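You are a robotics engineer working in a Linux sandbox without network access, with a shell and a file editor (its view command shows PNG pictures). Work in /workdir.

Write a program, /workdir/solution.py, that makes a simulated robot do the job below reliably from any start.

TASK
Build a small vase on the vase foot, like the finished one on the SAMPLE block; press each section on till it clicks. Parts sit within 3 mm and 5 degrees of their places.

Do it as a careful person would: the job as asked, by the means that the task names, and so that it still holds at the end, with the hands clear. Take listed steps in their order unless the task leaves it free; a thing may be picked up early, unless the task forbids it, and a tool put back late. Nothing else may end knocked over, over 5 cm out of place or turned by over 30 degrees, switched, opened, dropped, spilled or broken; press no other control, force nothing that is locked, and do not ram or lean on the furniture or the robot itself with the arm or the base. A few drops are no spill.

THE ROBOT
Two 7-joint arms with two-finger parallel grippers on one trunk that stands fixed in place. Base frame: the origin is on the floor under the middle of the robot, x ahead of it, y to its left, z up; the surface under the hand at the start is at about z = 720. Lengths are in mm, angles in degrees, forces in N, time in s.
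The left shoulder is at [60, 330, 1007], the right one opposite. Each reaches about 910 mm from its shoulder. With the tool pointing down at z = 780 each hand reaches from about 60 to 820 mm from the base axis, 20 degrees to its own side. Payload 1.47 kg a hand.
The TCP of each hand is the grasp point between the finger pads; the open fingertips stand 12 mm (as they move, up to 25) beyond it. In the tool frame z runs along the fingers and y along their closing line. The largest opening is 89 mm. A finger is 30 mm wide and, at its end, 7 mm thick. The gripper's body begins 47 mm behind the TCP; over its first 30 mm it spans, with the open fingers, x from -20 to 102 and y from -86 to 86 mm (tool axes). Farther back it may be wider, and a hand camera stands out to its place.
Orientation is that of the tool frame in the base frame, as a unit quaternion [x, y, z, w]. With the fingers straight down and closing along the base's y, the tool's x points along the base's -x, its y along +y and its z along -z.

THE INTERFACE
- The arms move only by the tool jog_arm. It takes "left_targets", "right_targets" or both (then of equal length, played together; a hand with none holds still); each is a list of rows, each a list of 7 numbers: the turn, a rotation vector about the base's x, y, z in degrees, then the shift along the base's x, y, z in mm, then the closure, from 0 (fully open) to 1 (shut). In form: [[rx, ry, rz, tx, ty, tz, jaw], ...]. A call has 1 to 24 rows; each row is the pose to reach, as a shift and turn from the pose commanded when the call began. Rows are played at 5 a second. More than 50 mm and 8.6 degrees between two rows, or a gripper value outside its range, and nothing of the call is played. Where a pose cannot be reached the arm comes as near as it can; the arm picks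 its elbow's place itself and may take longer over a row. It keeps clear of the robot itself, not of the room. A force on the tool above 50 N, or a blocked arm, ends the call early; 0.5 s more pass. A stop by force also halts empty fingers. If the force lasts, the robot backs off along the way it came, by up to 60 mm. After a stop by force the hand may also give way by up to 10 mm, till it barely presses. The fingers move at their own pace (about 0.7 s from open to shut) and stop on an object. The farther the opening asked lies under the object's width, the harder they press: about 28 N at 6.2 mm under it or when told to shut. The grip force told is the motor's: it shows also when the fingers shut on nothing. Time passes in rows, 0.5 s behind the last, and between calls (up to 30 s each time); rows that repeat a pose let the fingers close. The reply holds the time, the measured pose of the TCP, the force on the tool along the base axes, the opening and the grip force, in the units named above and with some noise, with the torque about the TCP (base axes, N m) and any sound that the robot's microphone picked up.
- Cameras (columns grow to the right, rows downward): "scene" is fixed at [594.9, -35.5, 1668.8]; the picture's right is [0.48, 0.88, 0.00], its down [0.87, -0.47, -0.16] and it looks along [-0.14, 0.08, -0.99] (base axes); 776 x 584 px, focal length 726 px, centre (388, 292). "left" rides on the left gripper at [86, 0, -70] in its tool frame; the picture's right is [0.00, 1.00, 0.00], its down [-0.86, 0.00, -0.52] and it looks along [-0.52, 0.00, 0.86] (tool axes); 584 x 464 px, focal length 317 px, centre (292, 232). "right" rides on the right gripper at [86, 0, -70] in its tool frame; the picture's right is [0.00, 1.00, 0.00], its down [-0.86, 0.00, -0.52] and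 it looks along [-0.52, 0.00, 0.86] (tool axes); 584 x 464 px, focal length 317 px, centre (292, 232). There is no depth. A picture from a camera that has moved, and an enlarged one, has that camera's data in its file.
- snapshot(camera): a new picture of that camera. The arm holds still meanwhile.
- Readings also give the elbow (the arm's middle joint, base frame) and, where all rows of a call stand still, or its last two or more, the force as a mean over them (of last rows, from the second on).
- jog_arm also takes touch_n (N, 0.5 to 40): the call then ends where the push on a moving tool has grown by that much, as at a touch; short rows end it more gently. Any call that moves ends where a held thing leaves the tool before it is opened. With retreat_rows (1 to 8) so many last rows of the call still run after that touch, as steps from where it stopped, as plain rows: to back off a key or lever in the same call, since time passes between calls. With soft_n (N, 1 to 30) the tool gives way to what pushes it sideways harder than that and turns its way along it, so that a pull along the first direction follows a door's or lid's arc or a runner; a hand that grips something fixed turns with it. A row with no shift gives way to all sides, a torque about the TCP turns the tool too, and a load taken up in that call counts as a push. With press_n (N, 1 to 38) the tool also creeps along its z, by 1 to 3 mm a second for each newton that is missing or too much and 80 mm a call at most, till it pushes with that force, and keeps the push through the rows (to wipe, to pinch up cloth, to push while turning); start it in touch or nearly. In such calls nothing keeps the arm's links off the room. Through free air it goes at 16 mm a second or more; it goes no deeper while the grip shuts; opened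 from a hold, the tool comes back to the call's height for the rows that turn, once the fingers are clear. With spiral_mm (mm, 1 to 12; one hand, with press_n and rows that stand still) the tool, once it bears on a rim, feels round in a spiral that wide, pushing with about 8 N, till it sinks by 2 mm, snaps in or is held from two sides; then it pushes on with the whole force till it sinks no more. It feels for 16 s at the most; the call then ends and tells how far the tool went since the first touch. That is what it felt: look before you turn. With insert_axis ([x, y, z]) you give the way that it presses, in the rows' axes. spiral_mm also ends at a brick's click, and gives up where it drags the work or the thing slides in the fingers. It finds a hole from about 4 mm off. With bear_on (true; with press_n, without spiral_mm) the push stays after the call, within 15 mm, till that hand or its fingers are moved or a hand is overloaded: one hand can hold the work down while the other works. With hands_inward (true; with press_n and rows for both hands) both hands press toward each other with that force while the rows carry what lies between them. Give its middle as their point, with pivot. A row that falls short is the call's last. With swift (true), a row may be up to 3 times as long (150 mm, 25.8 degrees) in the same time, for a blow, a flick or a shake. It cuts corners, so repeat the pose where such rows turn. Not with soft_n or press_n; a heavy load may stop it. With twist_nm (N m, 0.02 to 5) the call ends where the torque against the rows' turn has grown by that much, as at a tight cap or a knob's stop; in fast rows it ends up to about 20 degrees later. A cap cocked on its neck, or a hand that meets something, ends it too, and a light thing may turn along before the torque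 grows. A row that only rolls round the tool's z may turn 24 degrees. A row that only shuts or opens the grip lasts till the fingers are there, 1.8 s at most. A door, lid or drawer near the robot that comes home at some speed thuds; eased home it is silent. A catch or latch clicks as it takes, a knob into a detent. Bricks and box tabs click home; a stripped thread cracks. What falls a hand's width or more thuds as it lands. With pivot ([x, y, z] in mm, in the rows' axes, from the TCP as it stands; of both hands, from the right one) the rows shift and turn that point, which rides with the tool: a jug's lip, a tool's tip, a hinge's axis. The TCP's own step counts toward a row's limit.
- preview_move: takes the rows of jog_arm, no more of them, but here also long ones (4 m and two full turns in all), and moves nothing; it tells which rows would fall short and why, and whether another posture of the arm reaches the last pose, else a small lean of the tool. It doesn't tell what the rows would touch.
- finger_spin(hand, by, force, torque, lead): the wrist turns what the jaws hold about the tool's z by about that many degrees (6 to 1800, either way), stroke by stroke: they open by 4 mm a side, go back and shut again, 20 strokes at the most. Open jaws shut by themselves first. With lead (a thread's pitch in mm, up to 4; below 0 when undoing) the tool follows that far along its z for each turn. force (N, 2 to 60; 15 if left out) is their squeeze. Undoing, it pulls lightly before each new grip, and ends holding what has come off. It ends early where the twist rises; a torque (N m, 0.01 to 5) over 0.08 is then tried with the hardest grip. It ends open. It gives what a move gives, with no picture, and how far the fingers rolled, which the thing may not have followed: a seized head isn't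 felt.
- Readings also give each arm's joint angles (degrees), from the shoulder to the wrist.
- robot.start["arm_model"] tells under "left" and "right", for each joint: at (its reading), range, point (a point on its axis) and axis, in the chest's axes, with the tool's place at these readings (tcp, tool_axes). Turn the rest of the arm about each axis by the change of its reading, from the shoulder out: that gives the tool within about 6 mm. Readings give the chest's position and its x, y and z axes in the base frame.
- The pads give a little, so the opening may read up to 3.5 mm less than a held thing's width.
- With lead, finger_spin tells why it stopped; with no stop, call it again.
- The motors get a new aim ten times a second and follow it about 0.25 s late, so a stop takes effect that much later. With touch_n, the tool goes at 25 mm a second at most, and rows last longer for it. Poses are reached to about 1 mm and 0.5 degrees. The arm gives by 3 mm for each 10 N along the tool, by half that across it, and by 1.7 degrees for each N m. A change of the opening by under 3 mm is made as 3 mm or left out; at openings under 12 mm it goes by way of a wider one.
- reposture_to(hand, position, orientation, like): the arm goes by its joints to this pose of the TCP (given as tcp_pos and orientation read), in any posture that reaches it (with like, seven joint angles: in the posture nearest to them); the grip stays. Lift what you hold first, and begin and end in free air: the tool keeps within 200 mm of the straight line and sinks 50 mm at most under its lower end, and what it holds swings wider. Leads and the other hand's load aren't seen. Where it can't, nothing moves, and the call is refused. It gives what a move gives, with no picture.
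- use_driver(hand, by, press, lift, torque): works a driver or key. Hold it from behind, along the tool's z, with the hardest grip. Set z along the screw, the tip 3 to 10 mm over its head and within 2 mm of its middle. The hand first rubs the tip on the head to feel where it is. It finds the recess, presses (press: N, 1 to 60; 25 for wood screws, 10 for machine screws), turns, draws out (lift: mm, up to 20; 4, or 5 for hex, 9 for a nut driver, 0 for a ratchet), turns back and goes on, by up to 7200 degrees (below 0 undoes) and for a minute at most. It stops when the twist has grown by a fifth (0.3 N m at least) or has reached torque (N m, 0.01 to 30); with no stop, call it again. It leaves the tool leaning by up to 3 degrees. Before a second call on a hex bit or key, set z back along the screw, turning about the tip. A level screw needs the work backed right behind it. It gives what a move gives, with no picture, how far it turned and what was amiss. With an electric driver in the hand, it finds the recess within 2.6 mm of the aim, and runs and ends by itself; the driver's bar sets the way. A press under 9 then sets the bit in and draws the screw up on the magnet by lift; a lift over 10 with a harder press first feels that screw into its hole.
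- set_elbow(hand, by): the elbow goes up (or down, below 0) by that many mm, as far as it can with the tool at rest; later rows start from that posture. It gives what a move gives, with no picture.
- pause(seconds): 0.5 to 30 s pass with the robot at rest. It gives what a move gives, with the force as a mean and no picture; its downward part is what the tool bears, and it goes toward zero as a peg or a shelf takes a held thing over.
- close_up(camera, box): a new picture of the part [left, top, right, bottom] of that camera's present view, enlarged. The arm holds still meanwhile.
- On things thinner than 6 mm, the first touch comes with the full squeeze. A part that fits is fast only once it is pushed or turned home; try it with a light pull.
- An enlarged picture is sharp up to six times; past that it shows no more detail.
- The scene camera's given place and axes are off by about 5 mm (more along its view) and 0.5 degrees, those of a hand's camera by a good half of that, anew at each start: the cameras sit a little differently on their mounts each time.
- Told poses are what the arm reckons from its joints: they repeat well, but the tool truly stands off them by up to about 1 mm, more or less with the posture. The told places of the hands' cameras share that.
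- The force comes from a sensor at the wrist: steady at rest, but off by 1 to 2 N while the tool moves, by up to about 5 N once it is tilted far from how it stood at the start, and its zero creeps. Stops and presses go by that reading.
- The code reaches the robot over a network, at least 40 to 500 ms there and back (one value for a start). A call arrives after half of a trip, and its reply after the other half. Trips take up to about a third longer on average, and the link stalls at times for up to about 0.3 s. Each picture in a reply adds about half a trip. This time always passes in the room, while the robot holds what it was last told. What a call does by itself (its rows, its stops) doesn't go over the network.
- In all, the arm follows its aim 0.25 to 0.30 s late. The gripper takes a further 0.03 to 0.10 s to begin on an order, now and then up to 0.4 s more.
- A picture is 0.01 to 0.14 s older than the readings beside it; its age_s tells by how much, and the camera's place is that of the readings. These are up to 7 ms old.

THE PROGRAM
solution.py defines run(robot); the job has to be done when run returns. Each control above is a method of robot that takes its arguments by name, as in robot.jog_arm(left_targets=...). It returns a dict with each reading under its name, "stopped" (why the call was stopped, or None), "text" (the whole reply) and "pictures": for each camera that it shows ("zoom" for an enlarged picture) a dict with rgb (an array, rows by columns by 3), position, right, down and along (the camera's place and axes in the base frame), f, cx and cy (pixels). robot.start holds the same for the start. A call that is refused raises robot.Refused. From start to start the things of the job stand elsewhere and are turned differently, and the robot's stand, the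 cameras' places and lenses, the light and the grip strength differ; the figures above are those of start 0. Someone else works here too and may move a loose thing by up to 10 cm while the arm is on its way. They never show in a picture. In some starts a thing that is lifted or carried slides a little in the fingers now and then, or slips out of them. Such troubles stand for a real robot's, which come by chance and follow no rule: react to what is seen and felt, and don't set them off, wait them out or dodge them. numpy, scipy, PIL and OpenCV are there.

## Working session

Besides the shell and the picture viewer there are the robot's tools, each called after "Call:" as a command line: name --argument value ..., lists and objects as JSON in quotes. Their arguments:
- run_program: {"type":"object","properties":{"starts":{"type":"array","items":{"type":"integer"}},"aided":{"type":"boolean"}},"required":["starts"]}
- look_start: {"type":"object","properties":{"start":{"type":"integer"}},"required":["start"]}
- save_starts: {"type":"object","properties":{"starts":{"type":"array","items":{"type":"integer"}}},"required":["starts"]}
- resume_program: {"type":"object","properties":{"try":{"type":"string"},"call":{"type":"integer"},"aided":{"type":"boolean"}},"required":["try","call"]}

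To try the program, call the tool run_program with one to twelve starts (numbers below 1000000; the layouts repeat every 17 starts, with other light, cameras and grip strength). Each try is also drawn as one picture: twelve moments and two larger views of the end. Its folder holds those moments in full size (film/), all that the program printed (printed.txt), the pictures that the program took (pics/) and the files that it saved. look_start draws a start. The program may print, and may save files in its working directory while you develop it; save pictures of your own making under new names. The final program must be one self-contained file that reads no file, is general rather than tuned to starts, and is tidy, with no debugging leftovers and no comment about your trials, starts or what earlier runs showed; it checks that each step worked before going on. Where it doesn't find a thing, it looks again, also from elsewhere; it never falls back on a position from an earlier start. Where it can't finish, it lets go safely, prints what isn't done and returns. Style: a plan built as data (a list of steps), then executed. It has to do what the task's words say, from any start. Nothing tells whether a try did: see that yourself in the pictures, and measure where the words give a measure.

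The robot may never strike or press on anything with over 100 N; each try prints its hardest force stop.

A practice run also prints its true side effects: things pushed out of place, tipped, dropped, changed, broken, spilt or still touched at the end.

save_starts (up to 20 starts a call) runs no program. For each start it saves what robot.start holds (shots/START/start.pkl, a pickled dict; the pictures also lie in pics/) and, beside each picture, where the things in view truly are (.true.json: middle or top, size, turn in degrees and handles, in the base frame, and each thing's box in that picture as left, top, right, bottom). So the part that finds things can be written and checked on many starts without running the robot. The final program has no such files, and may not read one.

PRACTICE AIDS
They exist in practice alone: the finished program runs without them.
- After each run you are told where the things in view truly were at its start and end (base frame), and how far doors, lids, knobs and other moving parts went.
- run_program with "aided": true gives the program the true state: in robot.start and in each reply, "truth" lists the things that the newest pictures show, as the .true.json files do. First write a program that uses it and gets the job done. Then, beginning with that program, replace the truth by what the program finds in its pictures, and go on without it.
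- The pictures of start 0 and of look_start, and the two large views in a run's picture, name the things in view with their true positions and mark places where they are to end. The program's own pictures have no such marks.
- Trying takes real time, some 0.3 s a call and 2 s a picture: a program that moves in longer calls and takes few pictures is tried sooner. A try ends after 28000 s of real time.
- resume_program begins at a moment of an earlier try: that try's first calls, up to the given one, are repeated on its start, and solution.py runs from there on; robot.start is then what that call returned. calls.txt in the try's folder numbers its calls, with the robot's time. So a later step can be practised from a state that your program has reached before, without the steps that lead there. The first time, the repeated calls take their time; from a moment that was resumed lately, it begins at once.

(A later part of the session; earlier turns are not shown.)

```bash
cd /workdir; cat src/35_survey.py src/50_arm.py
```

```text
# ---------------------------------------------------------------------------
# What stands where on the bench
# ---------------------------------------------------------------------------

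BLOCK_TOP = TABLE_Z + 28.0
MARGIN = 3.0
SURE, LIKELY, UNCHANGED = 1.0, 0.8, 0.55    # scores of fits
CLEAR_ENOUGH, PLAIN_TO_SEE = 0.25, 0.4      # clarities of fits


class Patch:
    """A patch of brass in an overview, with its close-up and the shapes tried on it."""

    def __init__(self, place, span, area):
        self.place, self.span, self.area = place, span, area
        self.view = None
        self.tried = {}

    def look(self, camera, screens):
        self.view = camera.close_up(self.place, max(1.3 * self.span, 120))
        self.view.screens += screens
        return self

    def reach(self, shape):
        return max(self.span / 2 - shape.radius, 0) + 12

    def fit(self, shape, rest):
        """(score, part) for a shape that rests here in that way."""
        if (shape, rest) not in self.tried:
            middle = self.view.cast(self.view.project(self.place), (TABLE_Z + rest[1]) * UP)
            directions = [0.0] if abs(rest[0]) > 89 else np.arange(0.0, 360, 10)
            self.tried[shape, rest] = best_fit(self.view, [resting(shape, middle, rest, turn) for turn in directions],
                                               self.reach(shape))
        return self.tried[shape, rest]

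    def offset(self, part):
        """How far from this patch's middle a part shows."""
        return np.linalg.norm(self.view.project(part.middle) - self.view.project(self.place)) / self.view.scale

    def free_fit(self, shape, known):
        """(clarity, part) for a shape that shows here in any attitude, beside the `known` parts."""
        known = [other for other in known if self.offset(other) < self.span / 2 + 130]
        return free_fit(self.view, shape, self.place, self.reach(shape) + 12, known)

    def supported(self, part, known):
        """Where on its line of sight a part can lie, the highest first: on the `known` parts, or on the table."""
        lift = part.middle[2] - part.skin()[:, 2].min()
        for crown in sorted((other.column(0, SPIGOT_LENGTH + 1) for other in known), key=lambda crown: -crown[3]):
            perched = self.view.levelled(part, crown[3] + lift)
            if apart(perched.middle, crown) < crown[2]:
                yield perched
        part = self.view.levelled(part, TABLE_Z + lift)
        rest = min(part.shape.rests, key=lambda rest: abs(90 - part.lean - rest[0]))
        yield resting(part.shape, part.middle, rest, azimuth(part.axis)) if is_resting(part) else part


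def best_fit(view, guesses, reach):
    """(score, part) for the guess that fits best, once it is slid over the table by up to `reach`."""
    score, part = best_of(match(view, guess, reach) for guess in guesses)
    sharp = refine([view], [part], np.array([3, 3, 15, 0, 0, 10.0]))
    return score + clarity(view, sharp), view.levelled(sharp, part.middle[2])


def brass_patches(view, without=()):
    """The patches of brass on the table's near part, leaving out the outlines of the parts `without`."""
    mask = (view.brass_field > 0).astype(np.uint8)
    for part in without:
        mask[cv2.dilate(covered(view, part), disc(3 * view.scale)) > 0] = 0
    closed = cv2.morphologyEx(mask, cv2.MORPH_CLOSE, disc(5 * view.scale))
    patches = []
    for outline in cv2.findContours(closed, cv2.RETR_EXTERNAL, cv2.CHAIN_APPROX_NONE)[0]:
        middle, radius = cv2.minEnclosingCircle(outline)
        place = view.cast(np.array(middle), (TABLE_Z + 15) * UP)
        scale = view.f / ((place - view.eye) @ view.axes[:, 2])
        patch = Patch(place, 2 * radius / scale, cv2.contourArea(cv2.convexHull(outline)) / scale ** 2)
        reach = min(apart(place, shoulder_of(side)) for side in SIDES)
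        if 70 < patch.area < 14000 and patch.span < 260 and reach < 920 and place[0] > 100:
            patches.append(patch)
    return patches


def find_sample(view):
    """The finished vase on its block, or None: the best fit among the big patches that border on wood."""
    shape, found = vase(len(SECTIONS)), [(0.3, None)]
    for patch in brass_patches(view):
        if patch.area > 1800:
            middle = view.cast(view.project(patch.place), (BLOCK_TOP + 100) * UP)
            score, part = match(view, match(view, Part(shape, middle - 100 * UP), 70)[1], 20)
            around = np.round(view.project(part.base + 38 * heading(np.arange(0.0, 360, 10)))).astype(int)
            columns, rows = np.clip(around, 0, view.size - 1).T
            if view.wood[rows, columns].mean() > 0.12:
                found.append((score, part))
    return best_of(found)[1]


def find_clutter(view):
    """Places of low things that are not of brass: what is wooden, or far darker or brighter than the table."""
    grey = np.log(cv2.GaussianBlur(view.rgb.mean(2), (0, 0), 1.0) + 8)
    window = np.ones((round(45 * view.scale),) * 2, np.uint8)
    odd = np.maximum(*(cv2.morphologyEx(grey, hat, window) for hat in (cv2.MORPH_BLACKHAT, cv2.MORPH_TOPHAT)))
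    near_brass = cv2.dilate(view.brass_field, disc(24 * view.scale)) > 0
    mask = view.wood & (grey > grey.mean() - 1) | (odd > 0.65) & ~near_brass
    rows, columns = np.nonzero(cv2.morphologyEx(mask.astype(np.uint8), cv2.MORPH_OPEN, disc(1)))
    return view.cast(np.stack([columns, rows], 1), (CLUTTER_TOP - 8) * UP)


def distance_map(points):
    """Per cell of the table: how far it lies outside the area that the points cover, below 0 within it."""
    taken = np.zeros(MAP_CELLS, np.uint8)
    taken[map_cells(points)] = 1
    taken = cv2.morphologyEx(taken, cv2.MORPH_CLOSE, disc(2))
    return (ndimage.distance_transform_edt(1 - taken) - ndimage.distance_transform_edt(taken)) * MAP_CELL


class Bench:
    """What is known of the table: the loose sections, the vase so far, the sample and the clutter."""

    def __init__(self, robot):
        self.scene = Camera(robot, "scene")
        self.built = 1
        self.loose, self.stack, self.sample = {}, None, None
        self.first_clutter, self.clutter = None, None
        self.places = []    # where sections have stood
        self.errors = []    # (place, the scene camera's error there)
        self.doubts = []    # parts that were not as they had seemed
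        self.snags = []     # hand poses that have been tried in vain

    def scene_error(self, points):
        """What to add to points from the scene camera, going by what the hand cameras found nearby."""
        if not self.errors:
            return np.zeros(3)
        places, errors = np.array(self.errors).transpose(1, 0, 2)
        weights = 1 / (apart(points[..., None, :], places) ** 2 + 60.0 ** 2)
        return weights @ errors / weights.sum(-1, keepdims=True)

    def note(self, part):
        """Takes in a hand camera's measure of a loose section or of the vase."""
        old = self.loose.get(part.shape) or self.stack
        error = (part.middle - old.middle) * [1, 1, 0]
        if np.linalg.norm(error) < (8 if self.errors else 25) and is_resting(old):
            self.errors.append((old.middle, self.scene_error(old.middle) + error))
        if part.shape in self.loose:
            self.loose[part.shape] = part
        else:
            self.stack = self.stack.moved(error)

    def doubt(self, part):
        self.doubts.append(part)
        self.loose.pop(part.shape, None)

    def doubted(self, shape):
        return [part for part in self.doubts if part.shape is shape]

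    def set_built(self, count):
        self.built, self.stack = count, Part(vase(count), self.stack.base)

    def corrected(self, part, sign=1):
        """A part from the scene camera where it truly is, or with sign -1 the other way round."""
        return part and part.moved(sign * self.scene_error(part.middle))

    def survey(self, wanted):
        """Takes in all that the scene camera shows; what it does not show is taken to be where it was.

        Gives the shapes that were not seen, of the vase and the section `wanted`.
        """
        view = self.scene.overview()
        sample = find_sample(view) or self.corrected(self.sample, -1)
        expected = self.corrected(self.stack, -1)
        stack = expected and still_there(self.scene, expected, sample)
        tall = [part for part in (sample, stack) if part]
        patches = [patch.look(self.scene, tall) for patch in brass_patches(view, tall)]
        found = recognise(patches, SECTIONS[self.built:] + [vase(self.built)] * (not stack), self.doubts,
                          [self.corrected(part, -1) for part in self.loose.values()])
        stack = found.pop(vase(self.built), stack)
        if wanted and (wanted not in found or not is_upright(found[wanted]) or self.doubted(wanted)):
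            if wanted not in found and expected:
                patches.append(Patch((stack or expected).top + UP * 10, 30, 0).look(self.scene, []))
            candidate = found.pop(wanted, None)
            known = [*found.values(), sample, stack or expected]
            found[wanted] = self.search(wanted, candidate, patches, known, CLEAR_ENOUGH)
        self.sample, self.stack = self.corrected(sample), self.corrected(stack) or self.stack
        self.loose.update({shape: self.corrected(part) for shape, part in found.items() if part})
        self.places += [part.middle for part in self.loose.values()
                        if all(apart(part.middle, place) > 20 for place in self.places)]
        clutter = find_clutter(view)
        self.first_clutter = clutter if self.first_clutter is None else self.first_clutter
        clutter = np.vstack([self.first_clutter, clutter])
        self.clutter = distance_map(clutter + self.scene_error(clutter))
        return [vase(self.built)] * (not stack) + [shape for shape, part in found.items() if not part]

    def search(self, shape, candidate, patches, known, least):
        """A section in any attitude, or None; `candidate` is what was found among its rests, if anything.

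        A find counts less where the section was sought in vain before, and far from where it went missing.
        """
        known, fits = [part for part in known if part], [(least, None)]

        def weigh(patch, sure, part):
            part = min(patch.supported(part, known), key=lambda part: times_doubted(part, self.doubts))
            strayed = min((apart(part.middle, lost.middle) for lost in self.doubted(shape)), default=0)
            fits.append((sure - 0.05 * times_doubted(part, self.doubts) - max(strayed - 150, 0) / 3000, part))

        if candidate:
            patch = min(patches, key=lambda patch: patch.offset(candidate))
            sharp = refine([patch.view], [candidate], np.array([3, 3, 15, 0, 0, 10.0]))
            weigh(patch, credit(patch.view.without(known), sharp) + 0.08, candidate)
            patches = [patch] if fits[-1][0] > PLAIN_TO_SEE and not times_doubted(fits[-1][1], self.doubts) else patches
        for patch in patches:
            weigh(patch, *patch.free_fit(shape, known))
        log("   search", shape.name, [(round(sure, 2), part.middle.round(), round(part.lean)) for sure, part in fits[1:] if sure > 0.2])
        return best_of(fits)[1]

    def look_for_sample(self, camera):
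        self.sample = find_sample(camera.overview())
        return bool(self.sample)

    def look_for(self, shape, camera):
        """Searches a hand camera's picture for a section or the vase; tells whether it shows."""
        view = camera.overview()
        known = [part for part in (*self.loose.values(), self.sample, self.stack) if part and part.shape is not shape]
        patches = [patch.look(camera, known) for patch in brass_patches(view, known)]
        part = recognise(patches, [shape], self.doubts, [], known).get(shape)
        if shape in SECTIONS:
            part = self.search(shape, part, patches, known, PLAIN_TO_SEE)
            self.loose.update({shape: part} if part else {})
        else:
            self.stack = part or self.stack
        return bool(part)

    def sunk_in_vase(self, part):
        """Whether a loose section seems to stick in the vase, whose own top has then been taken for it."""
        return (part.shape in self.loose and apart(part.middle, self.stack.base) < 8
                and part.column()[3] < self.stack.top[2] + 14)

    def neighbours(self, part):
        """The other loose sections that come close to a part."""
        return [other for shape, other in self.loose.items() if shape is not part.shape
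                and apart(other.middle, part.middle) < other.column()[2] + part.column()[2] + 15]

    def obstacles(self, *without, margin=None):
        """Everything on the table but the loose sections `without`; it counts as wider until a hand has measured."""
        margin = margin or (MARGIN if self.errors else 5 * MARGIN)
        columns = [part.column(margin) for shape, part in self.loose.items() if shape not in without]
        for whole in (self.stack, self.sample):
            if whole:
                columns += [[*whole.base[:2], shape.radius + margin, whole.base[2] + level + shape.height]
                            for shape, level in zip(SECTIONS, LEVELS) if level < whole.shape.seat]
        return Obstacles(np.array(columns).reshape(-1, 4), self.clutter, np.array(self.places), self.snags)

    def free_spots(self, obstacles, side, near):
        """A few roomy spots in easy reach of a hand; they lie between places where parts stood, so on the table."""
        places = np.array([*self.places, self.stack.base])
        spots = (0.45 * (places[:, None] + places) + 0.1 * places.mean(0)).reshape(-1, 3) * [1, 1, 0] + TABLE_Z * UP
        merit = np.minimum(obstacles.room(spots, 50), 70) - apart(spots, near) / 15
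        merit -= np.abs(apart(spots, shoulder_of(side)) - 480) / 8
        chosen = []
        for spot in spots[np.argsort(-merit)]:
            if len(chosen) < 3 and all(apart(spot, other) > 40 for other in chosen):
                chosen.append(spot)
        return chosen


def still_there(camera, part, screen):
    """An upright part as the camera shows it now, if that is about where it was; else None."""
    view = camera.close_up(part.middle, 100 + part.shape.height / 3)
    view.screens += [screen] if screen else []
    score, found = best_fit(view, [part], 10)
    log("   stack", score)
    return found if score > UNCHANGED else None


def alike(part, other, distance):
    return part.shape is other.shape and apart(part.middle, other.middle) < distance and part.axis @ other.axis > 0.9


def times_doubted(part, doubts):
    return sum(alike(part, other, 15) for other in doubts) if part else 0


def recognise(patches, shapes, doubts, expected, known=()):
    """Shares out the shapes among the patches: the sure upright ones first, then those left in any of their rests.

    A part that is where it was `expected` may be half hidden, and none can be where a `known` one is.
    """
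    found = {}

    def merit(fit):
        return fit[0] - 0.15 * times_doubted(fit[1], doubts) + 0.15 * (fit[1].shape.height > 100)

    def share_out(fits, least, least_if_expected):
        for fit in sorted(fits, key=merit, reverse=True):
            part = fit[1]
            free = all(apart(part.middle, other.middle) > 0.75 * (part.shape.radius + other.shape.radius)
                       for other in (*found.values(), *known))
            needed = least_if_expected if any(alike(part, other, 4) for other in expected) else least
            if merit(fit) > needed and free and part.shape not in found:
                found[part.shape] = part
                log("   found", part.shape.name, fit[0], part.lean)

    def explained(patch):
        return any(patch.offset(part) + patch.span / 2 < max(part.shape.radius, part.shape.height / 2) + 14
                   for part in found.values())

    undoubted = [shape for shape in shapes if all(part.shape is not shape for part in doubts)]
    share_out([patch.fit(shape, shape.rests[0]) for patch in patches for shape in undoubted], SURE, SURE)
    share_out([patch.fit(shape, rest) for patch in patches if not explained(patch)
               for shape in shapes if shape not in found
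               for rest in (shape.rests if shape in SECTIONS else shape.rests[:1])], LIKELY, UNCHANGED)
    return found


# ---------------------------------------------------------------------------
# One arm with its hand and camera
# ---------------------------------------------------------------------------

@dataclass
class Fingers:
    """The two fingers, as something that hides things from the hand's camera."""
    position: np.ndarray
    axes: np.ndarray
    opening: float

    def hides(self, points, eye):
        toward = unit(eye - points)
        first = np.maximum(np.sum((self.position - points) * toward, 1, keepdims=True) - 45, 0.5)
        rays = (points + toward * first)[:, None] + toward[:, None] * np.arange(110.0)[:, None]
        x, y, z = np.moveaxis((rays - self.position) @ self.axes, -1, 0)
        back, aside = finger_tip(self.opening) - z, np.abs(y) - self.opening / 2
        thickness = np.interp(back, [0, 33, 60], [8.5, 20, 56])
        return ((np.abs(x) < PAD_HALF_WIDTH + 1) & (back > -1) & (aside > -0.6) & (aside < thickness)).any(1)


class HandCamera(Camera):
    """A hand's camera; its place is reckoned from the hand's, with the error of its mount once that is measured."""

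    def __init__(self, arm):
        super().__init__(arm.robot, arm.side)
        self.arm = arm
        self.place = (np.array(self.lens["position"]) - arm.position) @ arm.axes
        self.axes = arm.axes.T @ camera_axes(self.lens)
        self.mount, self.calibrated = np.zeros(6), False

    def view_from(self, picture, position, axes, focus):
        view = View(picture, position + axes @ self.place, axes @ self.axes, focus).remounted(self.mount)
        view.screens.append(Fingers(position, axes, self.arm.opening))
        if self.arm.held:
            view.screens.append(self.arm.held.carried_to(position, axes))
        return view

    def view_of(self, picture, focus):
        return self.view_from(picture, self.arm.position, camera_axes(picture) @ self.axes.T, focus)

    def foreseen(self, focus):
        return self.view_from(self.lens, self.arm.position, self.arm.axes, focus)


class Arm:
    def __init__(self, robot, side):
        self.robot, self.side = robot, side
        self.reply = robot.start
        self.asked_opening = MAX_OPENING
        self.aim = self.position  # where the hand was told to be; the joints' steps scatter it about that
        self.yaw = 0.0
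        self.held = None          # the part between the fingers, in the tool frame
        self.grip_width = None    # the opening at which it was gripped
        self.taken_at = None      # the pose at which it left the table
        self.free_force = None    # the force read just before it touched the vase
        self.low = False          # whether the fingers may be down among things
        self.clicks = self.pops = 0    # joints heard to close and to spring open
        self.setbacks = 0         # how often it has run into trouble with the present section
        self.parked = False
        self.camera = HandCamera(self)

    def reading(self, name):
        return np.array(self.reply[f"{self.side}_{name}"], float)

    @property
    def position(self):
        return self.reading("tcp_pos")

    @property
    def axes(self):
        return Rotation.from_quat(self.reading("orientation")).as_matrix()

    @property
    def opening(self):
        return float(self.reading("gripper_width"))

    @property
    def force(self):
        return self.reading("wrist_force")

    @property
    def pose(self):
        axes = self.axes
        yaw = self.yaw + wrap(azimuth(axes[:, 1]) + 90 - self.yaw)
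        return np.array([*self.position, yaw, np.degrees(np.arctan2(axes[2, 0], -axes[2, 2]))])

    @property
    def load(self):
        """The held part, in the base frame."""
        return self.held.carried_to(self.position, self.axes)

    @property
    def spheres(self):
        """What must stay clear of things: the hand and what it holds."""
        return np.vstack([hand_spheres(self.opening), *([load_spheres(self.held)] if self.held else [])])

    @property
    def grips(self):
        """Whether the fingers still have what they took."""
        return bool(self.held) and abs(self.opening - self.grip_width) < 3

    def take(self, reply, aim):
        self.reply = reply
        miss = self.position - aim
        self.aim = aim + 0.35 * miss if np.linalg.norm(miss) < 1.5 and not reply["stopped"] else self.position
        self.yaw = self.pose[3]
        self.clicks += str(reply.get("heard")).count("snap")
        self.pops += str(reply.get("heard")).count("pop")

    def jog(self, rows, **options):
        """Plays rows of (turn, shift); tells whether they ran to their end."""
        jaw = float(np.clip(1 - self.asked_opening / MAX_OPENING, 0, 1))
        targets = [[*map(float, row), jaw] for row in rows]
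        self.parked = False
        self.take(self.robot.jog_arm(**{f"{self.side}_targets": targets}, **options), self.aim + targets[-1][3:6])
        return not self.reply["stopped"] and "out of reach" not in self.reply["text"]

    def move(self, waypoints, step=40.0, **options):
        """Goes through the waypoints in straight lines; tells whether it got there."""
        corners = [self.pose, *np.reshape(waypoints, (-1, 5))]
        poses = np.concatenate([between(a, b, step, 7.0) for a, b in zip(corners, corners[1:])] + [corners[-1][None]])
        for first in range(0, len(poses), 22):
            part = poses[first:first + 22]
            turns = Rotation.from_matrix(tool_axes(part) @ self.axes.T).as_rotvec(degrees=True)
            if not self.jog(np.hstack([turns, part[:, :3] - self.aim]), **options):
                return False
        return True

    def nudge(self, shift, step=20.0, **options):
        """Shifts the hand's aim without turning it, which also works while it bears on something."""
        count = int(np.clip(np.ceil(np.linalg.norm(shift) / step), 1, 22))
        return self.jog([[0, 0, 0, *(np.array(shift) * min(k / count, 1))] for k in range(1, count + 3)], **options)

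    def set_opening(self, opening):
        self.asked_opening = min(opening, MAX_OPENING)
        self.jog([[0] * 6] * 3)

    def reposture(self, pose):
        """Goes by the joints to a pose high above the table, elbow up and wrist unwound; tells whether it could."""
        outward = azimuth(pose[:3] - shoulder_of(self.side)) * -SIDES[self.side]
        for _ in range(3):
            with suppress(self.robot.Refused):
                reply = self.robot.reposture_to(
                    hand=self.side, position=pose[:3].tolist(), like=[float(outward), -20, 0, 118, 0, 85, 0],
                    orientation=Rotation.from_matrix(tool_axes(pose)).as_quat().tolist())
                self.yaw, self.parked = pose[3], False
                self.take(reply, pose[:3])
                return True
        return False

    def raise_elbow(self):
        """Swings the elbow back up, where the routes take it to be, if it has strayed from there."""
        planned = posture(self.side, self.pose[None])[1][0, -1]
        log("elbow", np.linalg.norm(planned - self.reading("elbow")), self.pose.round(), self.reading("joint angles").round())
        if np.linalg.norm(planned - self.reading("elbow")) > 90:
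            self.take(self.robot.set_elbow(hand=self.side, by=100), self.aim)
            log("raised", np.linalg.norm(planned - self.reading("elbow")), self.pose.round(), self.reading("joint angles").round())
```

```bash
cd /workdir; cat src/60_grips.py
```

```text
# ---------------------------------------------------------------------------
# Grips, and the choice among them
# ---------------------------------------------------------------------------

SPIGOT, STEM, GIRTH, ENDS = "spigot", "stem", "girth", "ends"
SPARE_OPENING, SHUT_OPENING = 11.0, 3.0
SHOVE_LENGTH, SHOVE_COST = 36.0, 20.0


def direction_of(part):
    """The azimuth that the top of a lying part points to; 0 for one that stands on either end."""
    return 0.0 if abs(part.axis[2]) > 0.98 else azimuth(part.axis)


def mounting_style(shape):
    return GIRTH if shape is MOUTH else SPIGOT


def grip_styles(part):
    """The styles of grip that suit a part as it lies."""
    if part.lean > 140:
        return [STEM if part.shape is MOUTH else GIRTH]
    by_spigot = part.shape is not MOUTH and (part.lean < 3 or 60 < part.lean < 108)
    return [GIRTH] + [SPIGOT] * by_spigot + [ENDS] * (abs(part.lean - 90) < 13)


def grip_width(shape, style):
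    return {SPIGOT: 2 * shape.spigot, STEM: 2 * shape.outer[1, 0], GIRTH: 2 * shape.radius, ENDS: shape.height}[style]


def grip_poses(part, style, yaws, tilts):
    """The hand's poses for a style of grip."""
    poses = np.column_stack([np.zeros((len(yaws), 3)), yaws, tilts])
    axes, shape = tool_axes(poses), part.shape
    tip = finger_tip(grip_width(shape, style))
    if style == SPIGOT:
        up = part.axis @ axes
        slant = np.degrees(np.arctan2(up[:, 0], -up[:, 2]))
        inset = np.interp(slant, [5, 10, 20, 30, 45, 80], [PAD_HALF_WIDTH, 9, 5, 3, 0, -9])
        overhang = np.sqrt(shape.outer[-4, 0] ** 2 - shape.spigot ** 2) * np.tan(np.radians(max(slant[0] - 90, 0)))
        point = part.at(shape.seat + (0.6 if is_upright(part) else 0.9 + overhang))
        in_tool = [-PAD_HALF_WIDTH, 0, tip] + inset[:, None] * np.cross(up, [0, 1, 0])
    else:
        widest = shape.outer[shape.outer[:, 0].argmax(), 1]
        point = part.at({STEM: 2.5, GIRTH: widest, ENDS: shape.height / 2}[style])
        floor = point[2] - 6.5 if style == STEM else part.skin()[:, 2].min() + 1.8
        room = max(point[2] - floor, 6.5)
        point[2] = floor + room
        sine, cosine = np.abs(np.sin(np.radians(tilts))) + 1e-6, np.cos(np.radians(tilts))
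        aside = np.clip((8 * cosine + PAD_HALF_WIDTH * sine - room) / sine, 0, 11)
        depth = np.minimum((room - (PAD_HALF_WIDTH - aside) * sine) / cosine, 15)
        in_tool = np.column_stack([-np.sign(tilts) * aside, 0 * depth, tip - depth])
    return shifted(poses, point - np.einsum("nij,nj->ni", axes, in_tool))


def holding_tilt(held):
    """The lean of the fingers at which a held part stands upright."""
    return np.degrees(np.arctan2(held.axis[0], -held.axis[2]))


def holding_poses(held, place, yaws):
    """The hand's poses that hold a part upright with its base at a place."""
    poses = np.column_stack([np.zeros((len(yaws), 3)), yaws, np.full(len(yaws), holding_tilt(held))])
    return shifted(poses, place - tool_axes(poses) @ held.base)


def load_spheres(held):
    """Rows of (x, y, z, radius) that enclose a held part."""
    skin = held.skin().reshape(len(held.shape.outer), -1, 3)[[0, -4, -1]].reshape(-1, 3)
    return np.column_stack([skin[::2], np.ones(len(skin[::2]))])


def release_opening(held, width):
    """How far to open when setting a part down: unless it is held by its top, it must be free to tip over."""
    return max(width, 2 * held.shape.radius * (held.shape is MOUTH)) + SPARE_OPENING


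def yaws_about(side, place):
    return azimuth(place - shoulder_of(side)) + np.arange(-165.0, 181, 15)


def cheapest(options):
    """Of (cost, choice) pairs, the one that costs least."""
    return min(options, key=lambda option: option[0], default=(np.inf, None))


@dataclass
class Grip:
    """A way to take a part as it was seen."""
    side: str
    style: str
    part: Part
    pose: np.ndarray
    skew: float    # by how much the closing fingers turn a lying part

    @property
    def width(self):
        return grip_width(self.part.shape, self.style)

    @property
    def span(self):
        """The opening at which the fingers meet the part."""
        across = (self.part.skin() - self.pose[:3]) @ tool_axes(self.pose)[:, 1]
        return self.width if self.style in (SPIGOT, STEM) else 2 * np.abs(across).max()

    @property
    def opening(self):
        return min(self.span + SPARE_OPENING, MAX_OPENING)

    @property
    def held(self):
        return self.part.moved(0, UP * self.skew).seen_from(self.pose[:3], tool_axes(self.pose))

    def pose_for(self, part):
        """The pose for the same grip on the part as it is seen now."""
        yaw = self.pose[3] + wrap(direction_of(part) - direction_of(self.part))
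        return grip_poses(part, self.style, np.array([yaw]), self.pose[4:])[0]


def possible_grips(side, part, style, obstacles, skews=(0,)):
    """The grips of a style that this hand can reach, the best one for each lean of the fingers: (cost, grip)."""
    outward = azimuth(part.middle - shoulder_of(side))
    tilts = [-30, -12, 0, 12, 24, 36, 48, 56]
    if abs(part.axis[2]) > 0.98:
        fans = {0: yaws_about(side, part.middle)}
        tilts = [0, 12, 20, 28, 36, 44] + [-30, -12, 56] * (style != SPIGOT)
    elif style == SPIGOT:
        fans = {0: outward + wrap(direction_of(part) + np.zeros(1) - outward)}
        tilts = {max(90 - part.lean - more, 0) for more in (0, 20, 40)}
    else:
        turns = np.array([-90, 90] if style == ENDS else [0, 180])
        fans = {skew: outward + wrap(direction_of(part) + turns + skew - outward) for skew in skews}

    def best_in_fan(tilt, skew, yaws):
        poses = grip_poses(part, style, yaws, np.full(len(yaws), float(tilt)))
        spheres = hand_spheres(Grip(side, style, part, poses[0], skew).opening)
        costs = obstacles.cost_with_lift(side, poses, spheres, TRAVEL_HEIGHT)
        costs += abs(tilt) / 15 + abs(skew) / 8 + np.abs(yaws - outward) / 200 + obstacles.snagged(poses)
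        return costs.min(), Grip(side, style, part, poses[costs.argmin()], skew)

    best = [cheapest(best_in_fan(tilt, *fan) for fan in fans.items()) for tilt in tilts]
    return [option for option in best if np.isfinite(option[0])]


def release_leans(held, width):
    """For each rest that a load can be set down in, other than upside down: (cost, the hand's pose over the origin)."""
    shape, spheres, best = held.shape, hand_spheres(release_opening(held, width)), {}
    skin = held.skin()
    for tilt in np.arange(-36.0, 57, 2):
        up = tool_axes(np.array([0, 0, 0, 0, tilt]))[2]
        height, elevation = -(skin @ up).min(), 90 - angle_between(held.axis, up)
        rest = shape.settles_to(elevation)
        unsure = any(abs(shape.settles_to(min(elevation + error, 90))[0] - rest[0]) > 45 for error in (-6, 6))
        cost = abs(tilt) / 15 + abs(elevation - rest[0]) / 6 + 5 * unsure
        hand_height = (height + spheres[:, :3] @ up - spheres[:, 3]).min()
        if rest[0] > -89 and hand_height > -2 and cost < best.get(rest, [np.inf])[0]:
            best[rest] = cost, np.array([0, 0, TABLE_Z + height, 0, tilt])
    return best


def possible_releases(side, held, width, spots, obstacles):
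    """The ways for a hand to set its load down at one of the spots: (cost, pose, the part at rest)."""
    spheres = np.vstack([hand_spheres(release_opening(held, width)), load_spheres(held)])
    for rest, (cost, pose) in release_leans(held, width).items():
        for spot in spots:
            yaws = yaws_about(side, spot)
            poses = pose + np.outer(yaws, [0, 0, 0, 1, 0])
            poses[:, :2] = (spot - tool_axes(poses) @ held.middle)[:, :2]
            costs = cost + obstacles.cost_with_lift(side, poses, spheres, TRAVEL_HEIGHT)
            costs += np.abs(yaws - yaws.mean()) / 200
            for k in np.nonzero(np.isfinite(costs))[0]:
                yield costs[k], poses[k], resting(held.shape, spot, rest, azimuth(tool_axes(poses[k]) @ held.axis))


def best_yaw(side, held, width, place, obstacles):
    """(cost, yaw) for the hand that lowers a held part to a place."""
    yaws = yaws_about(side, place)
    costs = obstacles.cost_with_lift(side, holding_poses(held, place, yaws), hand_spheres(width + 8), 35)
    costs += np.abs(yaws - azimuth(place - shoulder_of(side))) / 200
    return costs.min(), yaws[costs.argmin()]


@dataclass
class Shove:
    """A level stroke of the shut fingers, low over the table."""
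    side: str
    start: np.ndarray
    end: np.ndarray


def possible_shoves(side, part, obstacles):
    """The strokes that push a part into the open, the best one for each direction: (cost, shove)."""
    yaws, tilts = (grid.ravel() for grid in np.meshgrid(yaws_about(side, part.middle), [0.0, 20, 40, 56]))
    poses = np.column_stack([-heading(yaws) * np.interp(tilts, [0, 56], [PAD_HALF_WIDTH, 4])[:, None], yaws, tilts])
    axes, spheres = tool_axes(poses), hand_spheres(SHUT_OPENING)
    poses = shifted(poses, [*part.middle[:2], TABLE_Z + 3] - axes @ [-PAD_HALF_WIDTH, 0, finger_tip(SHUT_OPENING)])
    centres = poses[:, None, :3] + np.einsum("nij,kj->nki", axes, spheres[:, :3])
    radius, top = part.column(4.0)[2:]
    low = (centres[..., 2] - spheres[:, 3] < top).any(0)
    offsets = (part.skin()[::2] - centres[:, low, None]).astype(np.float32)
    excess = np.sum(offsets ** 2, 3) - spheres[low, 3:] ** 2
    for way in heading(np.arange(0.0, 360, 15)):
        track = part.middle + way * np.linspace(0, SHOVE_LENGTH, 7)[:, None]
        room = obstacles.room(track)
        if room.min() < min(room[0] - 2, radius):
            continue
        ahead = offsets @ way
        run_up = np.where(ahead ** 2 > excess, np.sqrt(np.abs(ahead ** 2 - excess)) - ahead, 0).max((1, 2))
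        stroke = [shifted(poses, way * (length - run_up)[:, None]) for length in np.linspace(-6, SHOVE_LENGTH, 3)]
        costs = np.max([obstacles.cost_with_lift(side, stage, spheres, TRAVEL_HEIGHT) for stage in stroke], 0)
        costs += tilts / 30 + 3 * np.abs(axes[..., 0] @ way) + run_up / 15 + 4 * obstacles.snagged(stroke[0])
        cost = costs.min() + max(radius + 40 - room[-1], 0) / 4 + 10 * (obstacles.overhang[map_cells(track[-1])] > 0)
        yield SHOVE_COST + cost, Shove(side, stroke[0][costs.argmin()], stroke[-1][costs.argmin()])


class Handling:
    """Weighs the ways to handle one section, with the bench as it is now."""

    def __init__(self, bench, handicaps, obstacles):
        self.bench, self.handicaps, self.obstacles = bench, handicaps, obstacles
        self.onward_costs = {}

    def grips(self, part, styles, skews=(0,)):
        grips = [(cost + self.handicaps[side], grip) for side in SIDES for style in styles
                 for cost, grip in possible_grips(side, part, style, self.obstacles, skews)]
        return sorted(grips, key=lambda option: option[0])

    def best_mount(self, part):
        """(cost, grip) for the best grip with which one hand can take a part and set it on the vase."""
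        best, place = (np.inf, None), self.bench.stack.at(self.bench.stack.shape.seat)
        for cost, grip in self.grips(part, {mounting_style(part.shape)} & {*grip_styles(part)}):
            if cost < best[0] and abs(grip.held.axis[1]) < 0.05 and holding_tilt(grip.held) > -15:
                cost += best_yaw(grip.side, grip.held, grip.width, place, self.obstacles)[0]
                best = cheapest([best, (cost, grip)])
        return best

    def onward_cost(self, part):
        """What it will cost to mount a part that has been set down: at once, or after standing it up."""
        key = tuple(np.round([*part.middle, *part.axis * 10]))
        if key not in self.onward_costs:
            costs = [self.best_mount(part)[0], 40 + part.lean / 10]
            if costs[0] > 18 and not is_upright(part):
                costs += [cost + 10 + release_leans(grip.held, grip.width).get(part.shape.rests[0], [np.inf])[0]
                          for cost, grip in self.grips(part, [GIRTH]) if abs(grip.pose[4]) >= 30]
            self.onward_costs[key] = min(costs)
        return self.onward_costs[key]

    def best_release(self, side, held, width, near, bound=np.inf):
        """(cost, pose) for setting a load down so that it is easiest to mount afterwards."""
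        best, spots = (bound, None), self.bench.free_spots(self.obstacles, side, near)
        releases = sorted(possible_releases(side, held, width, spots, self.obstacles), key=lambda release: release[0])
        for cost, pose, part in releases[:60]:
            if cost < best[0]:
                best = cheapest([best, (cost + self.onward_cost(part), pose)])
        return best

    def best_move(self, part, bound=np.inf):
        """(cost, grip or shove) for the best way to put a part where, or how, it is easier to mount."""
        best = bound, None
        for cost, grip in self.grips(part, grip_styles(part), (0, -15, 15, -30, 30)):
            if cost + 1 < best[0]:
                more, pose = self.best_release(grip.side, grip.held, grip.width, part.middle, best[0] - cost)
                best = best if pose is None else (cost + more, grip)
        if best[0] > SHOVE_COST + 5 and self.obstacles.room(part.middle, 50) < part.column(25)[2]:
            best = cheapest([best, *(shove for side in SIDES for shove in possible_shoves(side, part, self.obstacles))])
        return best


def best_press(bench, handicaps):
    """How two fingers can best bear on the vase's top: (side, opening, the top as seen from the tool, yaw).

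    They bear most steadily when flat, with their ends or their sides.
    """
    head, options = head_of(bench.stack).shape, []
    opening = 2 * (head.outer[-1, 0] - 4.5)
    for side in SIDES:
        for tilt in (0, 12, 30, 50, 75, 90):
            contact = np.array([-PAD_HALF_WIDTH * (tilt > 0), 0, finger_tip(opening) - 17 * (tilt == 90)])
            top = Part(head, contact, tool_axes(np.array([0, 0, 0, 0, tilt]))[2])
            cost, yaw = best_yaw(side, top, opening, bench.stack.top + UP * 12, bench.obstacles())
            options.append((cost + 8 * (tilt % 90 > 0) + tilt / 90 + handicaps[side], (side, opening, top, yaw)))
    cost, press = cheapest(options)
    if not np.isfinite(cost):
        raise Trouble("no hand reaches the top of the vase")
    return press
```

```bash
cd /workdir; sed -n 1,290p src/70_skills.py
```

```text
# ---------------------------------------------------------------------------
# The work
# ---------------------------------------------------------------------------

MOST_PRESS = 36.0
ATTEMPTS = 8
DETOUR_COST, SQUEEZE_COST = 2.5, 30.0
LOOK_ALIKES = (COLLAR, BEAD, THROAT)
TARGET_MERITS = {CUP: 2.0, SHOULDER: 2.0, CONE: 0.5, MOUTH: -2.0}    # for measuring a camera by

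# (yaw from straight out, tilt, camera's angle off the vertical, distance)
ROUND_VIEWS = [(0, 0, 25, 200), (-90, 0, 10, 190), (-90, 0, 38, 140), (-40, 28, 0, 190), (0, 28, 12, 135),
               (40, 28, -8, 160), (90, 0, 38, 140), (90, 0, 10, 190),
               (-35, 50, -22, 190), (0, 50, -30, 150), (35, 50, -22, 190), (0, 40, -22, 230)]
# (bearing from the shoulder toward the robot's middle, distance) of poses that overlook the table
LOOKOUTS = [(-35, 420), (5, 420), (45, 420), (-10, 620), (25, 620)]
# (toward the camera, sideways): where to try a section on its spigot, from where it seems to be
ENTRY_OFFSETS = [(0, 0), (0, 0), (0.6, 0), (-0.6, 0), (0, 0.6), (0, -0.6), (1.2, 0), (-1.2, 0)]


class Builder:
    def __init__(self, robot):
        self.arms = {side: Arm(robot, side) for side in SIDES}
        self.bench = Bench(robot)
        self.rng = np.random.default_rng(0)

    def heard(self):
        """(clicks, pops) of joints since the last section went home."""
        return np.sum([(arm.clicks, arm.pops) for arm in self.arms.values()], 0)

    def handicaps(self):
        """What speaks against each hand: its camera may still have to be measured, or it keeps failing."""
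        return {side: 1.5 * (not arm.camera.calibrated) + arm.setbacks ** 2 for side, arm in self.arms.items()}

    # --- getting about ---

    def travel(self, arm, goal):
        """Takes the hand, and what it holds, to a pose through free air; from high up it first swings round."""
        for other in self.arms.values():
            if other is not arm:
                self.park(other)
        if arm.position[2] > HIGH_UP - 10 and not arm.held:
            arm.reposture(raised_pose(arm.side, goal[:3]))
        self.follow_route(arm, goal)
        arm.raise_elbow()

    def follow_route(self, arm, goal):
        route = find_route(arm.side, arm.pose, goal, arm.spheres, self.bench.obstacles(), bool(arm.held), self.rng)
        if route is None:
            raise OutOfReach(f"the {arm.side} hand has no clear way")
        self.go(arm, route, 25.0 if arm.held else 45.0)

    def go(self, arm, waypoints, step=20.0, **options):
        if not arm.move(waypoints, step, **options):
            reason = arm.reply["stopped"]
            raise (Trouble if reason else OutOfReach)(f"the {arm.side} hand stopped short: {reason or 'out of reach'}")

    def park(self, arm):
        """Takes a hand high up, by a planned route or else straight, and swings it out of the scene camera's view."""
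        if arm.parked:
            return
        if self.bench.clutter is not None:
            with suppress(OutOfReach):
                self.follow_route(arm, raised_pose(arm.side, arm.position))
        if arm.position[2] < HIGH_UP - 10:
            log("lift", arm.pose)
            with suppress(OutOfReach):
                self.go(arm, shifted(arm.pose, UP * (HIGH_UP - arm.position[2])), touch_n=8)
        if not arm.reposture(parking_pose(arm.side)):
            log("REFUSED")
            self.go(arm, parking_pose(arm.side))
        arm.parked = True

    def park_both(self):
        for arm in self.arms.values():
            self.park(arm)

    # --- looking ---

    def look_over(self, wanted=None):
        """Surveys the bench with both hands out of the way, and seeks what that does not show with their cameras."""
        bench = self.bench
        self.park_both()
        missing = bench.survey(wanted)
        log("survey", [s.name for s in missing], {s.name: (p.middle.round(), round(p.lean)) for s, p in bench.loose.items()}, bench.stack and bench.stack.base)
        if bench.doubted(wanted) and (missing or apart(bench.loose[wanted].middle, bench.stack.base) < 10):
            if self.lies_on_vase(wanted):
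                return
        for shape in missing:
            known = bench.loose.get(shape) if shape in SECTIONS else bench.stack
            last = known or (bench.doubted(shape) or [None])[-1]
            if not any(bench.look_for(shape, camera) for camera in self.lookouts(last)) and not known:
                raise Trouble(f"the {shape.name} is nowhere to be seen")
        if not bench.sample and not bench.errors:
            for camera in self.lookouts(None):
                if bench.look_for_sample(camera):
                    break

    def lookouts(self, last_seen):
        """Takes the hands' cameras, one after the other, to poses that overlook the table, the nearest first."""
        place = last_seen.middle if last_seen else self.bench.scene.foreseen(UP).eye
        poses = [(side, np.array([*(shoulder_of(side) + distance * heading(yaw))[:2], 1080, yaw, 25]))
                 for side, way in SIDES.items() for yaw, distance in np.multiply(LOOKOUTS, [-way, 1])]
        for side, pose in sorted(poses, key=lambda lookout: apart(lookout[1], place)):
            self.arms[side].asked_opening = MAX_OPENING
            self.travel(self.arms[side], pose)
            log("lookout", side, pose)
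            yield self.arms[side].camera

    def lies_on_vase(self, shape):
        """Looks whether a section that left the fingers has come down on its spigot, and if so counts it as put on."""
        bench = self.bench
        bench.set_built(bench.built + 1)
        try:
            arm, pose_over = self.plan_press()
            self.travel(arm, self.viewpoints(arm, pose_over(bench.stack), head_of(bench.stack))[0])
            self.sight(arm, head_of(bench.stack), 4, PLAIN_TO_SEE)
        except Trouble:
            bench.set_built(bench.built - 1)
            return False
        bench.loose.pop(shape, None)
        return True

    def sight(self, arm, part, reach, least=CLEAR_ENOUGH):
        """Finds a part in a close-up of the hand's camera, within `reach` of where it should be: (view, part).

        With a wide reach it also tries other heights, for a camera or a part whose height is unsure.
        """
        head, wide = head_of(part), reach > 10
        view = arm.camera.close_up(head.middle, 2.6 * head.shape.radius + 2 * reach + 24)
        alone, propped = wide and head.base[2] < TABLE_Z + 20, part.shape in self.bench.loose and not is_resting(part)
        turns = [0] if abs(part.axis[2]) > 0.98 else [-8, -4, 0, 4, 8]
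        rises = range(-27, 10, 3) if propped and wide else [0] if arm.camera.calibrated else range(-9, 10, 3)

        def fit(guess):
            height = guess.middle[2]
            for span in (reach, 4) if wide else (reach,):
                guesses = [view.levelled(guess, height + rise).moved(0, UP * turn) for rise in rises for turn in turns]
                guess = best_of(match(view, guess, span, alone) for guess in guesses)[1]
            found = refine([view], [guess], np.array([3, 3, 3, 3 * propped, 3 * propped, 5.0]))
            return (credit if alone and self.bench.doubted(part.shape) else clarity)(view, found), found

        sure, found = fit(part)
        rivals = [fit(Part(shape, found.base, found.axis))[0] for shape in LOOK_ALIKES
                  if alone and part.shape in LOOK_ALIKES and shape is not part.shape
                  and shape in SECTIONS[self.bench.built:]]
        log("sight", head.shape.name, found.base, found.base - part.base, sure, np.array(rivals), 'cover', np.sum(view.brass_field * covered(view, found)) / (covered(view, found).sum() + 1), view=view, part=found)
        if sure < max([least, *rivals]) or self.bench.sunk_in_vase(found):
            self.bench.doubt(part)
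            raise Trouble(f"the {part.shape.name} is not where it seemed to be")
        return view, found

    def viewpoints(self, arm, near, part):
        """Poses beside `near` from which the camera sees a part whole and from well above, the best first.

        The hand keeps its lean unless that leaves the camera half blind, and keeps its load over the table if it can.
        """
        poses = np.array([shifted([*near[:4], tilt], way * aside + UP * rise) for tilt in {near[4], min(near[4], 60)}
                          for way in heading(near[3] + np.arange(0.0, 360, 45))
                          for aside in (15, 35, 60, 110) for rise in (10, 40)])
        obstacles = self.bench.obstacles()
        poses[:, 2] += np.maximum(TRAVEL_HEIGHT - obstacles.check(arm.side, poses, arm.spheres)[2], 0)
        costs = obstacles.cost(arm.side, poses, arm.spheres) + 6 * (poses[:, 4] != near[4])
        costs += bool(arm.held) * np.minimum(obstacles.overhang[map_cells(poses)] / 6, 8)
        ring, radius = heading(np.arange(0.0, 360, 30)), part.shape.radius
        marks = np.vstack([part.top + ring * 5, part.top + ring * (radius + 6), part.middle + ring * radius])
        for k in np.nonzero(np.isfinite(costs))[0]:
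            view = arm.camera.view_from(arm.camera.lens, poses[k, :3], tool_axes(poses[k]), part.middle)
            shown = (np.abs(view.project(marks) - view.size / 2) < view.size / 2).all(1)
            for screen in view.screens:
                shown &= ~screen.hides(marks, view.eye)
            costs[k] += (np.interp(shown.mean(), [0, 0.2, 1], [25, 10, 0])
                         + angle_between(unit(view.eye - part.top), UP) / 12
                         + abs(np.linalg.norm(poses[k, :3] - near[:3]) - 55) / 40)
        log("viewpoints", part.shape.name, near[4], (poses[costs.argmin()] - near).round(), obstacles.overhang[map_cells(poses[costs.argmin()])].round(), {round(t): round(float(costs[poses[:, 4] == t].min()), 1) for t in set(poses[:, 4])})
        if not np.isfinite(costs.min()):
            raise Trouble(f"the {arm.side} camera cannot get a view of the {part.shape.name}")
        return poses[np.argsort(costs)[:np.isfinite(costs).sum()]]

    def approach(self, arm, part, pose_over):
        """Brings the hand to `pose_over(part)`, measuring the part on the way and from there.

        Gives its uppermost section: both views tell how far that lies, the last one, if it shows enough, which way.
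        Each time that the part has been missed, another viewpoint is taken.
        """
        viewpoints = self.viewpoints(arm, pose_over(part), head_of(part))
        self.travel(arm, viewpoints[2 * len(self.bench.doubted(part.shape)) % min(len(viewpoints), 9)])
        if arm.held:
            self.check_load(arm)
        first_view, first = self.sight(arm, part, 14)
        propped = not is_resting(part)
        part = first if propped else first_view.levelled(first, part.middle[2])
        self.bench.note(part)
        self.travel(arm, pose_over(part))
        if arm.held:
            self.check_load(arm)
        view, second = self.sight(arm, part, 2.5, 0.6 * CLEAR_ENOUGH)
        tilt = 3.0 if propped or not is_upright(part) else 0.2 if part.shape.height > 60 else 0.0
        slack = np.array([2, 2, 3.0 if propped else 0.3 if arm.pose[4] > 60 else 1.0, tilt, tilt, 3])
        both = head_of(refine([first_view, view], [first, second], slack, (0.5, 0.4), start=part))
        sightline = unit(both.middle - view.eye)
        head = both.moved(view.cast(view.project(head_of(second).middle), both.middle, sightline) - both.middle)
        head = refine([view], [head], np.array([1, 1, 0, 0, 0, 0]), (0.5, 0.4), frame_about(sightline))
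        log("both", head.top, head.top - both.top, head.axis, clarity(first_view, head), clarity(view, head), 'edges', view.edges_of(head)[2].sum(), truth=head.shape.name)
        return both.moved((head.middle - both.middle) * min(view.edges_of(head)[2].sum() / 50, 1))

    def poses_around(self, arm, point):
        """Poses in easy reach from which the open hand's camera sees a point from different sides."""
        yaw, tilt, slant, distance = np.array(ROUND_VIEWS, float).T
        yaw += azimuth(point - shoulder_of(arm.side))
        eyes = point + distance[:, None] * (heading(yaw) * np.sin(np.radians(slant))[:, None]
                                            + UP * np.cos(np.radians(slant))[:, None])
        poses = np.column_stack([eyes, yaw, tilt])
        poses = shifted(poses, -tool_axes(poses) @ arm.camera.place)
        strain, gap, height = self.bench.obstacles().check(arm.side, poses, hand_spheres(MAX_OPENING))
        return poses[(strain < 0.85) & (gap > 8) & (height > 35)][:8]

    def calibrate(self, arm):
        """Measures how the hand's camera sits on its mount, by looking at one upright part from several sides."""
        arm.set_opening(MAX_OPENING)
        upright = [part for part in (*self.bench.loose.values(), self.bench.stack)
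                   if is_upright(part) and is_resting(part)]
        part = max(upright, key=lambda part: len(self.poses_around(arm, part.top)) + TARGET_MERITS.get(part.shape, 0)
                   + (1 + arm.setbacks) * self.rng.random())
        height, sightings = head_of(part).base[2], []
        for k in range(len(ROUND_VIEWS)):
            for pose in self.poses_around(arm, part.top)[k:k + 1]:
                with suppress(OutOfReach):
                    self.travel(arm, pose)
                    view, fit = self.sight(arm, part, 13, 0) if sightings else self.sight(arm, part, 26)
                    part = part if sightings else view.levelled(fit, part.middle[2])
                    fit = refine([view], [head_of(fit)], np.array([2, 2, 3, 0, 0, 0]))
                    log("head", fit.base, clarity(view, fit))
                    sightings += [(view, fit)] * int(clarity(view, fit) > 1.2 * CLEAR_ENOUGH)
        while len(sightings) >= 3:
            mount, part = fit_mount(*zip(*sightings), height)
            misses = [np.linalg.norm(view.remounted(mount).project(part.top) - view.project(fit.top)) / view.scale
                      for view, fit in sightings]
            log("mount", mount, part.base, np.array(misses), truth=part.shape.name)
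            if max(misses) < 1.1:
                arm.camera.mount, arm.camera.calibrated = mount, True
                return self.bench.note(part)
            del sightings[np.argmax(misses)]
        raise Trouble(f"the {arm.side} camera has too few views of the {part.shape.name} that agree")

    def check_load(self, arm):
        """Looks at the held part and takes note of how it lies between the fingers."""
        load = arm.load
        view = arm.camera.close_up(load.middle, 2.6 * load.shape.radius + 36)
        view.screens.pop()
        slid = [load.moved(-UP * sag, arm.axes[:, 1] * turn) for sag in (0, 4, 8) for turn in range(-36, 37, 6)]
        fits = []
        for guesses, reach in (([load], 3), (slid, 12)):
            found = best_of(match(view, guess, reach, False, unit(view.eye - load.middle)) for guess in guesses)[1]
            found = refine([view], [found], np.array([1, 0.5, 1, 1, 2, 0]), frame=arm.axes)
            fits.append((clarity(view, found), found))
            if fits[-1][0] > 0.42:
                break
        sure, found = best_of(fits)
        held = found.seen_from(arm.position, arm.axes)
        log("load", held.base - arm.held.base, held.axis - arm.held.axis, clarity(view, load), [round(f[0], 2) for f in fits],
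            arm.opening, view=view, part=found, truth=load.shape.name)
        if sure < CLEAR_ENOUGH:
            raise Trouble(f"the {load.shape.name} does not lie in the fingers as it should")
        arm.held = held

    # --- handling ---

    def pick(self, grip):
        """Takes a part off the table and lifts it."""
        arm, shape = self.arms[grip.side], grip.part.shape
        arm.asked_opening = max(grip.opening, 50)

        def pose_over(part, gap=14.0):
            pose = grip.pose_for(part)
            x, _, z = tool_axes(pose)[2]
            lowest = pose[2] + z * finger_tip(grip.width) - abs(x) * PAD_HALF_WIDTH
            top = max(other.column()[3] for other in [part, *self.bench.neighbours(part)])
            return shifted(pose, UP * (top - lowest + gap))

        part = self.approach(arm, grip.part, pose_over)
        pose = shifted(grip.pose_for(part), UP * max(grip.part.middle[2] - part.middle[2], 0) * is_resting(grip.part))
        arm.asked_opening, arm.low = grip.opening, True
        self.go(arm, pose_over(part, 4.0), 8.0)
        for _ in range(2):
            arm.move(pose, 2.5, touch_n=5)
            if abs(arm.position[2] - pose[2]) < 0.5:
                break
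        log("down", arm.position - pose[:3], arm.force, arm.reply["stopped"])
        arrived = np.linalg.norm(arm.position - pose[:3]) < 2.5
```

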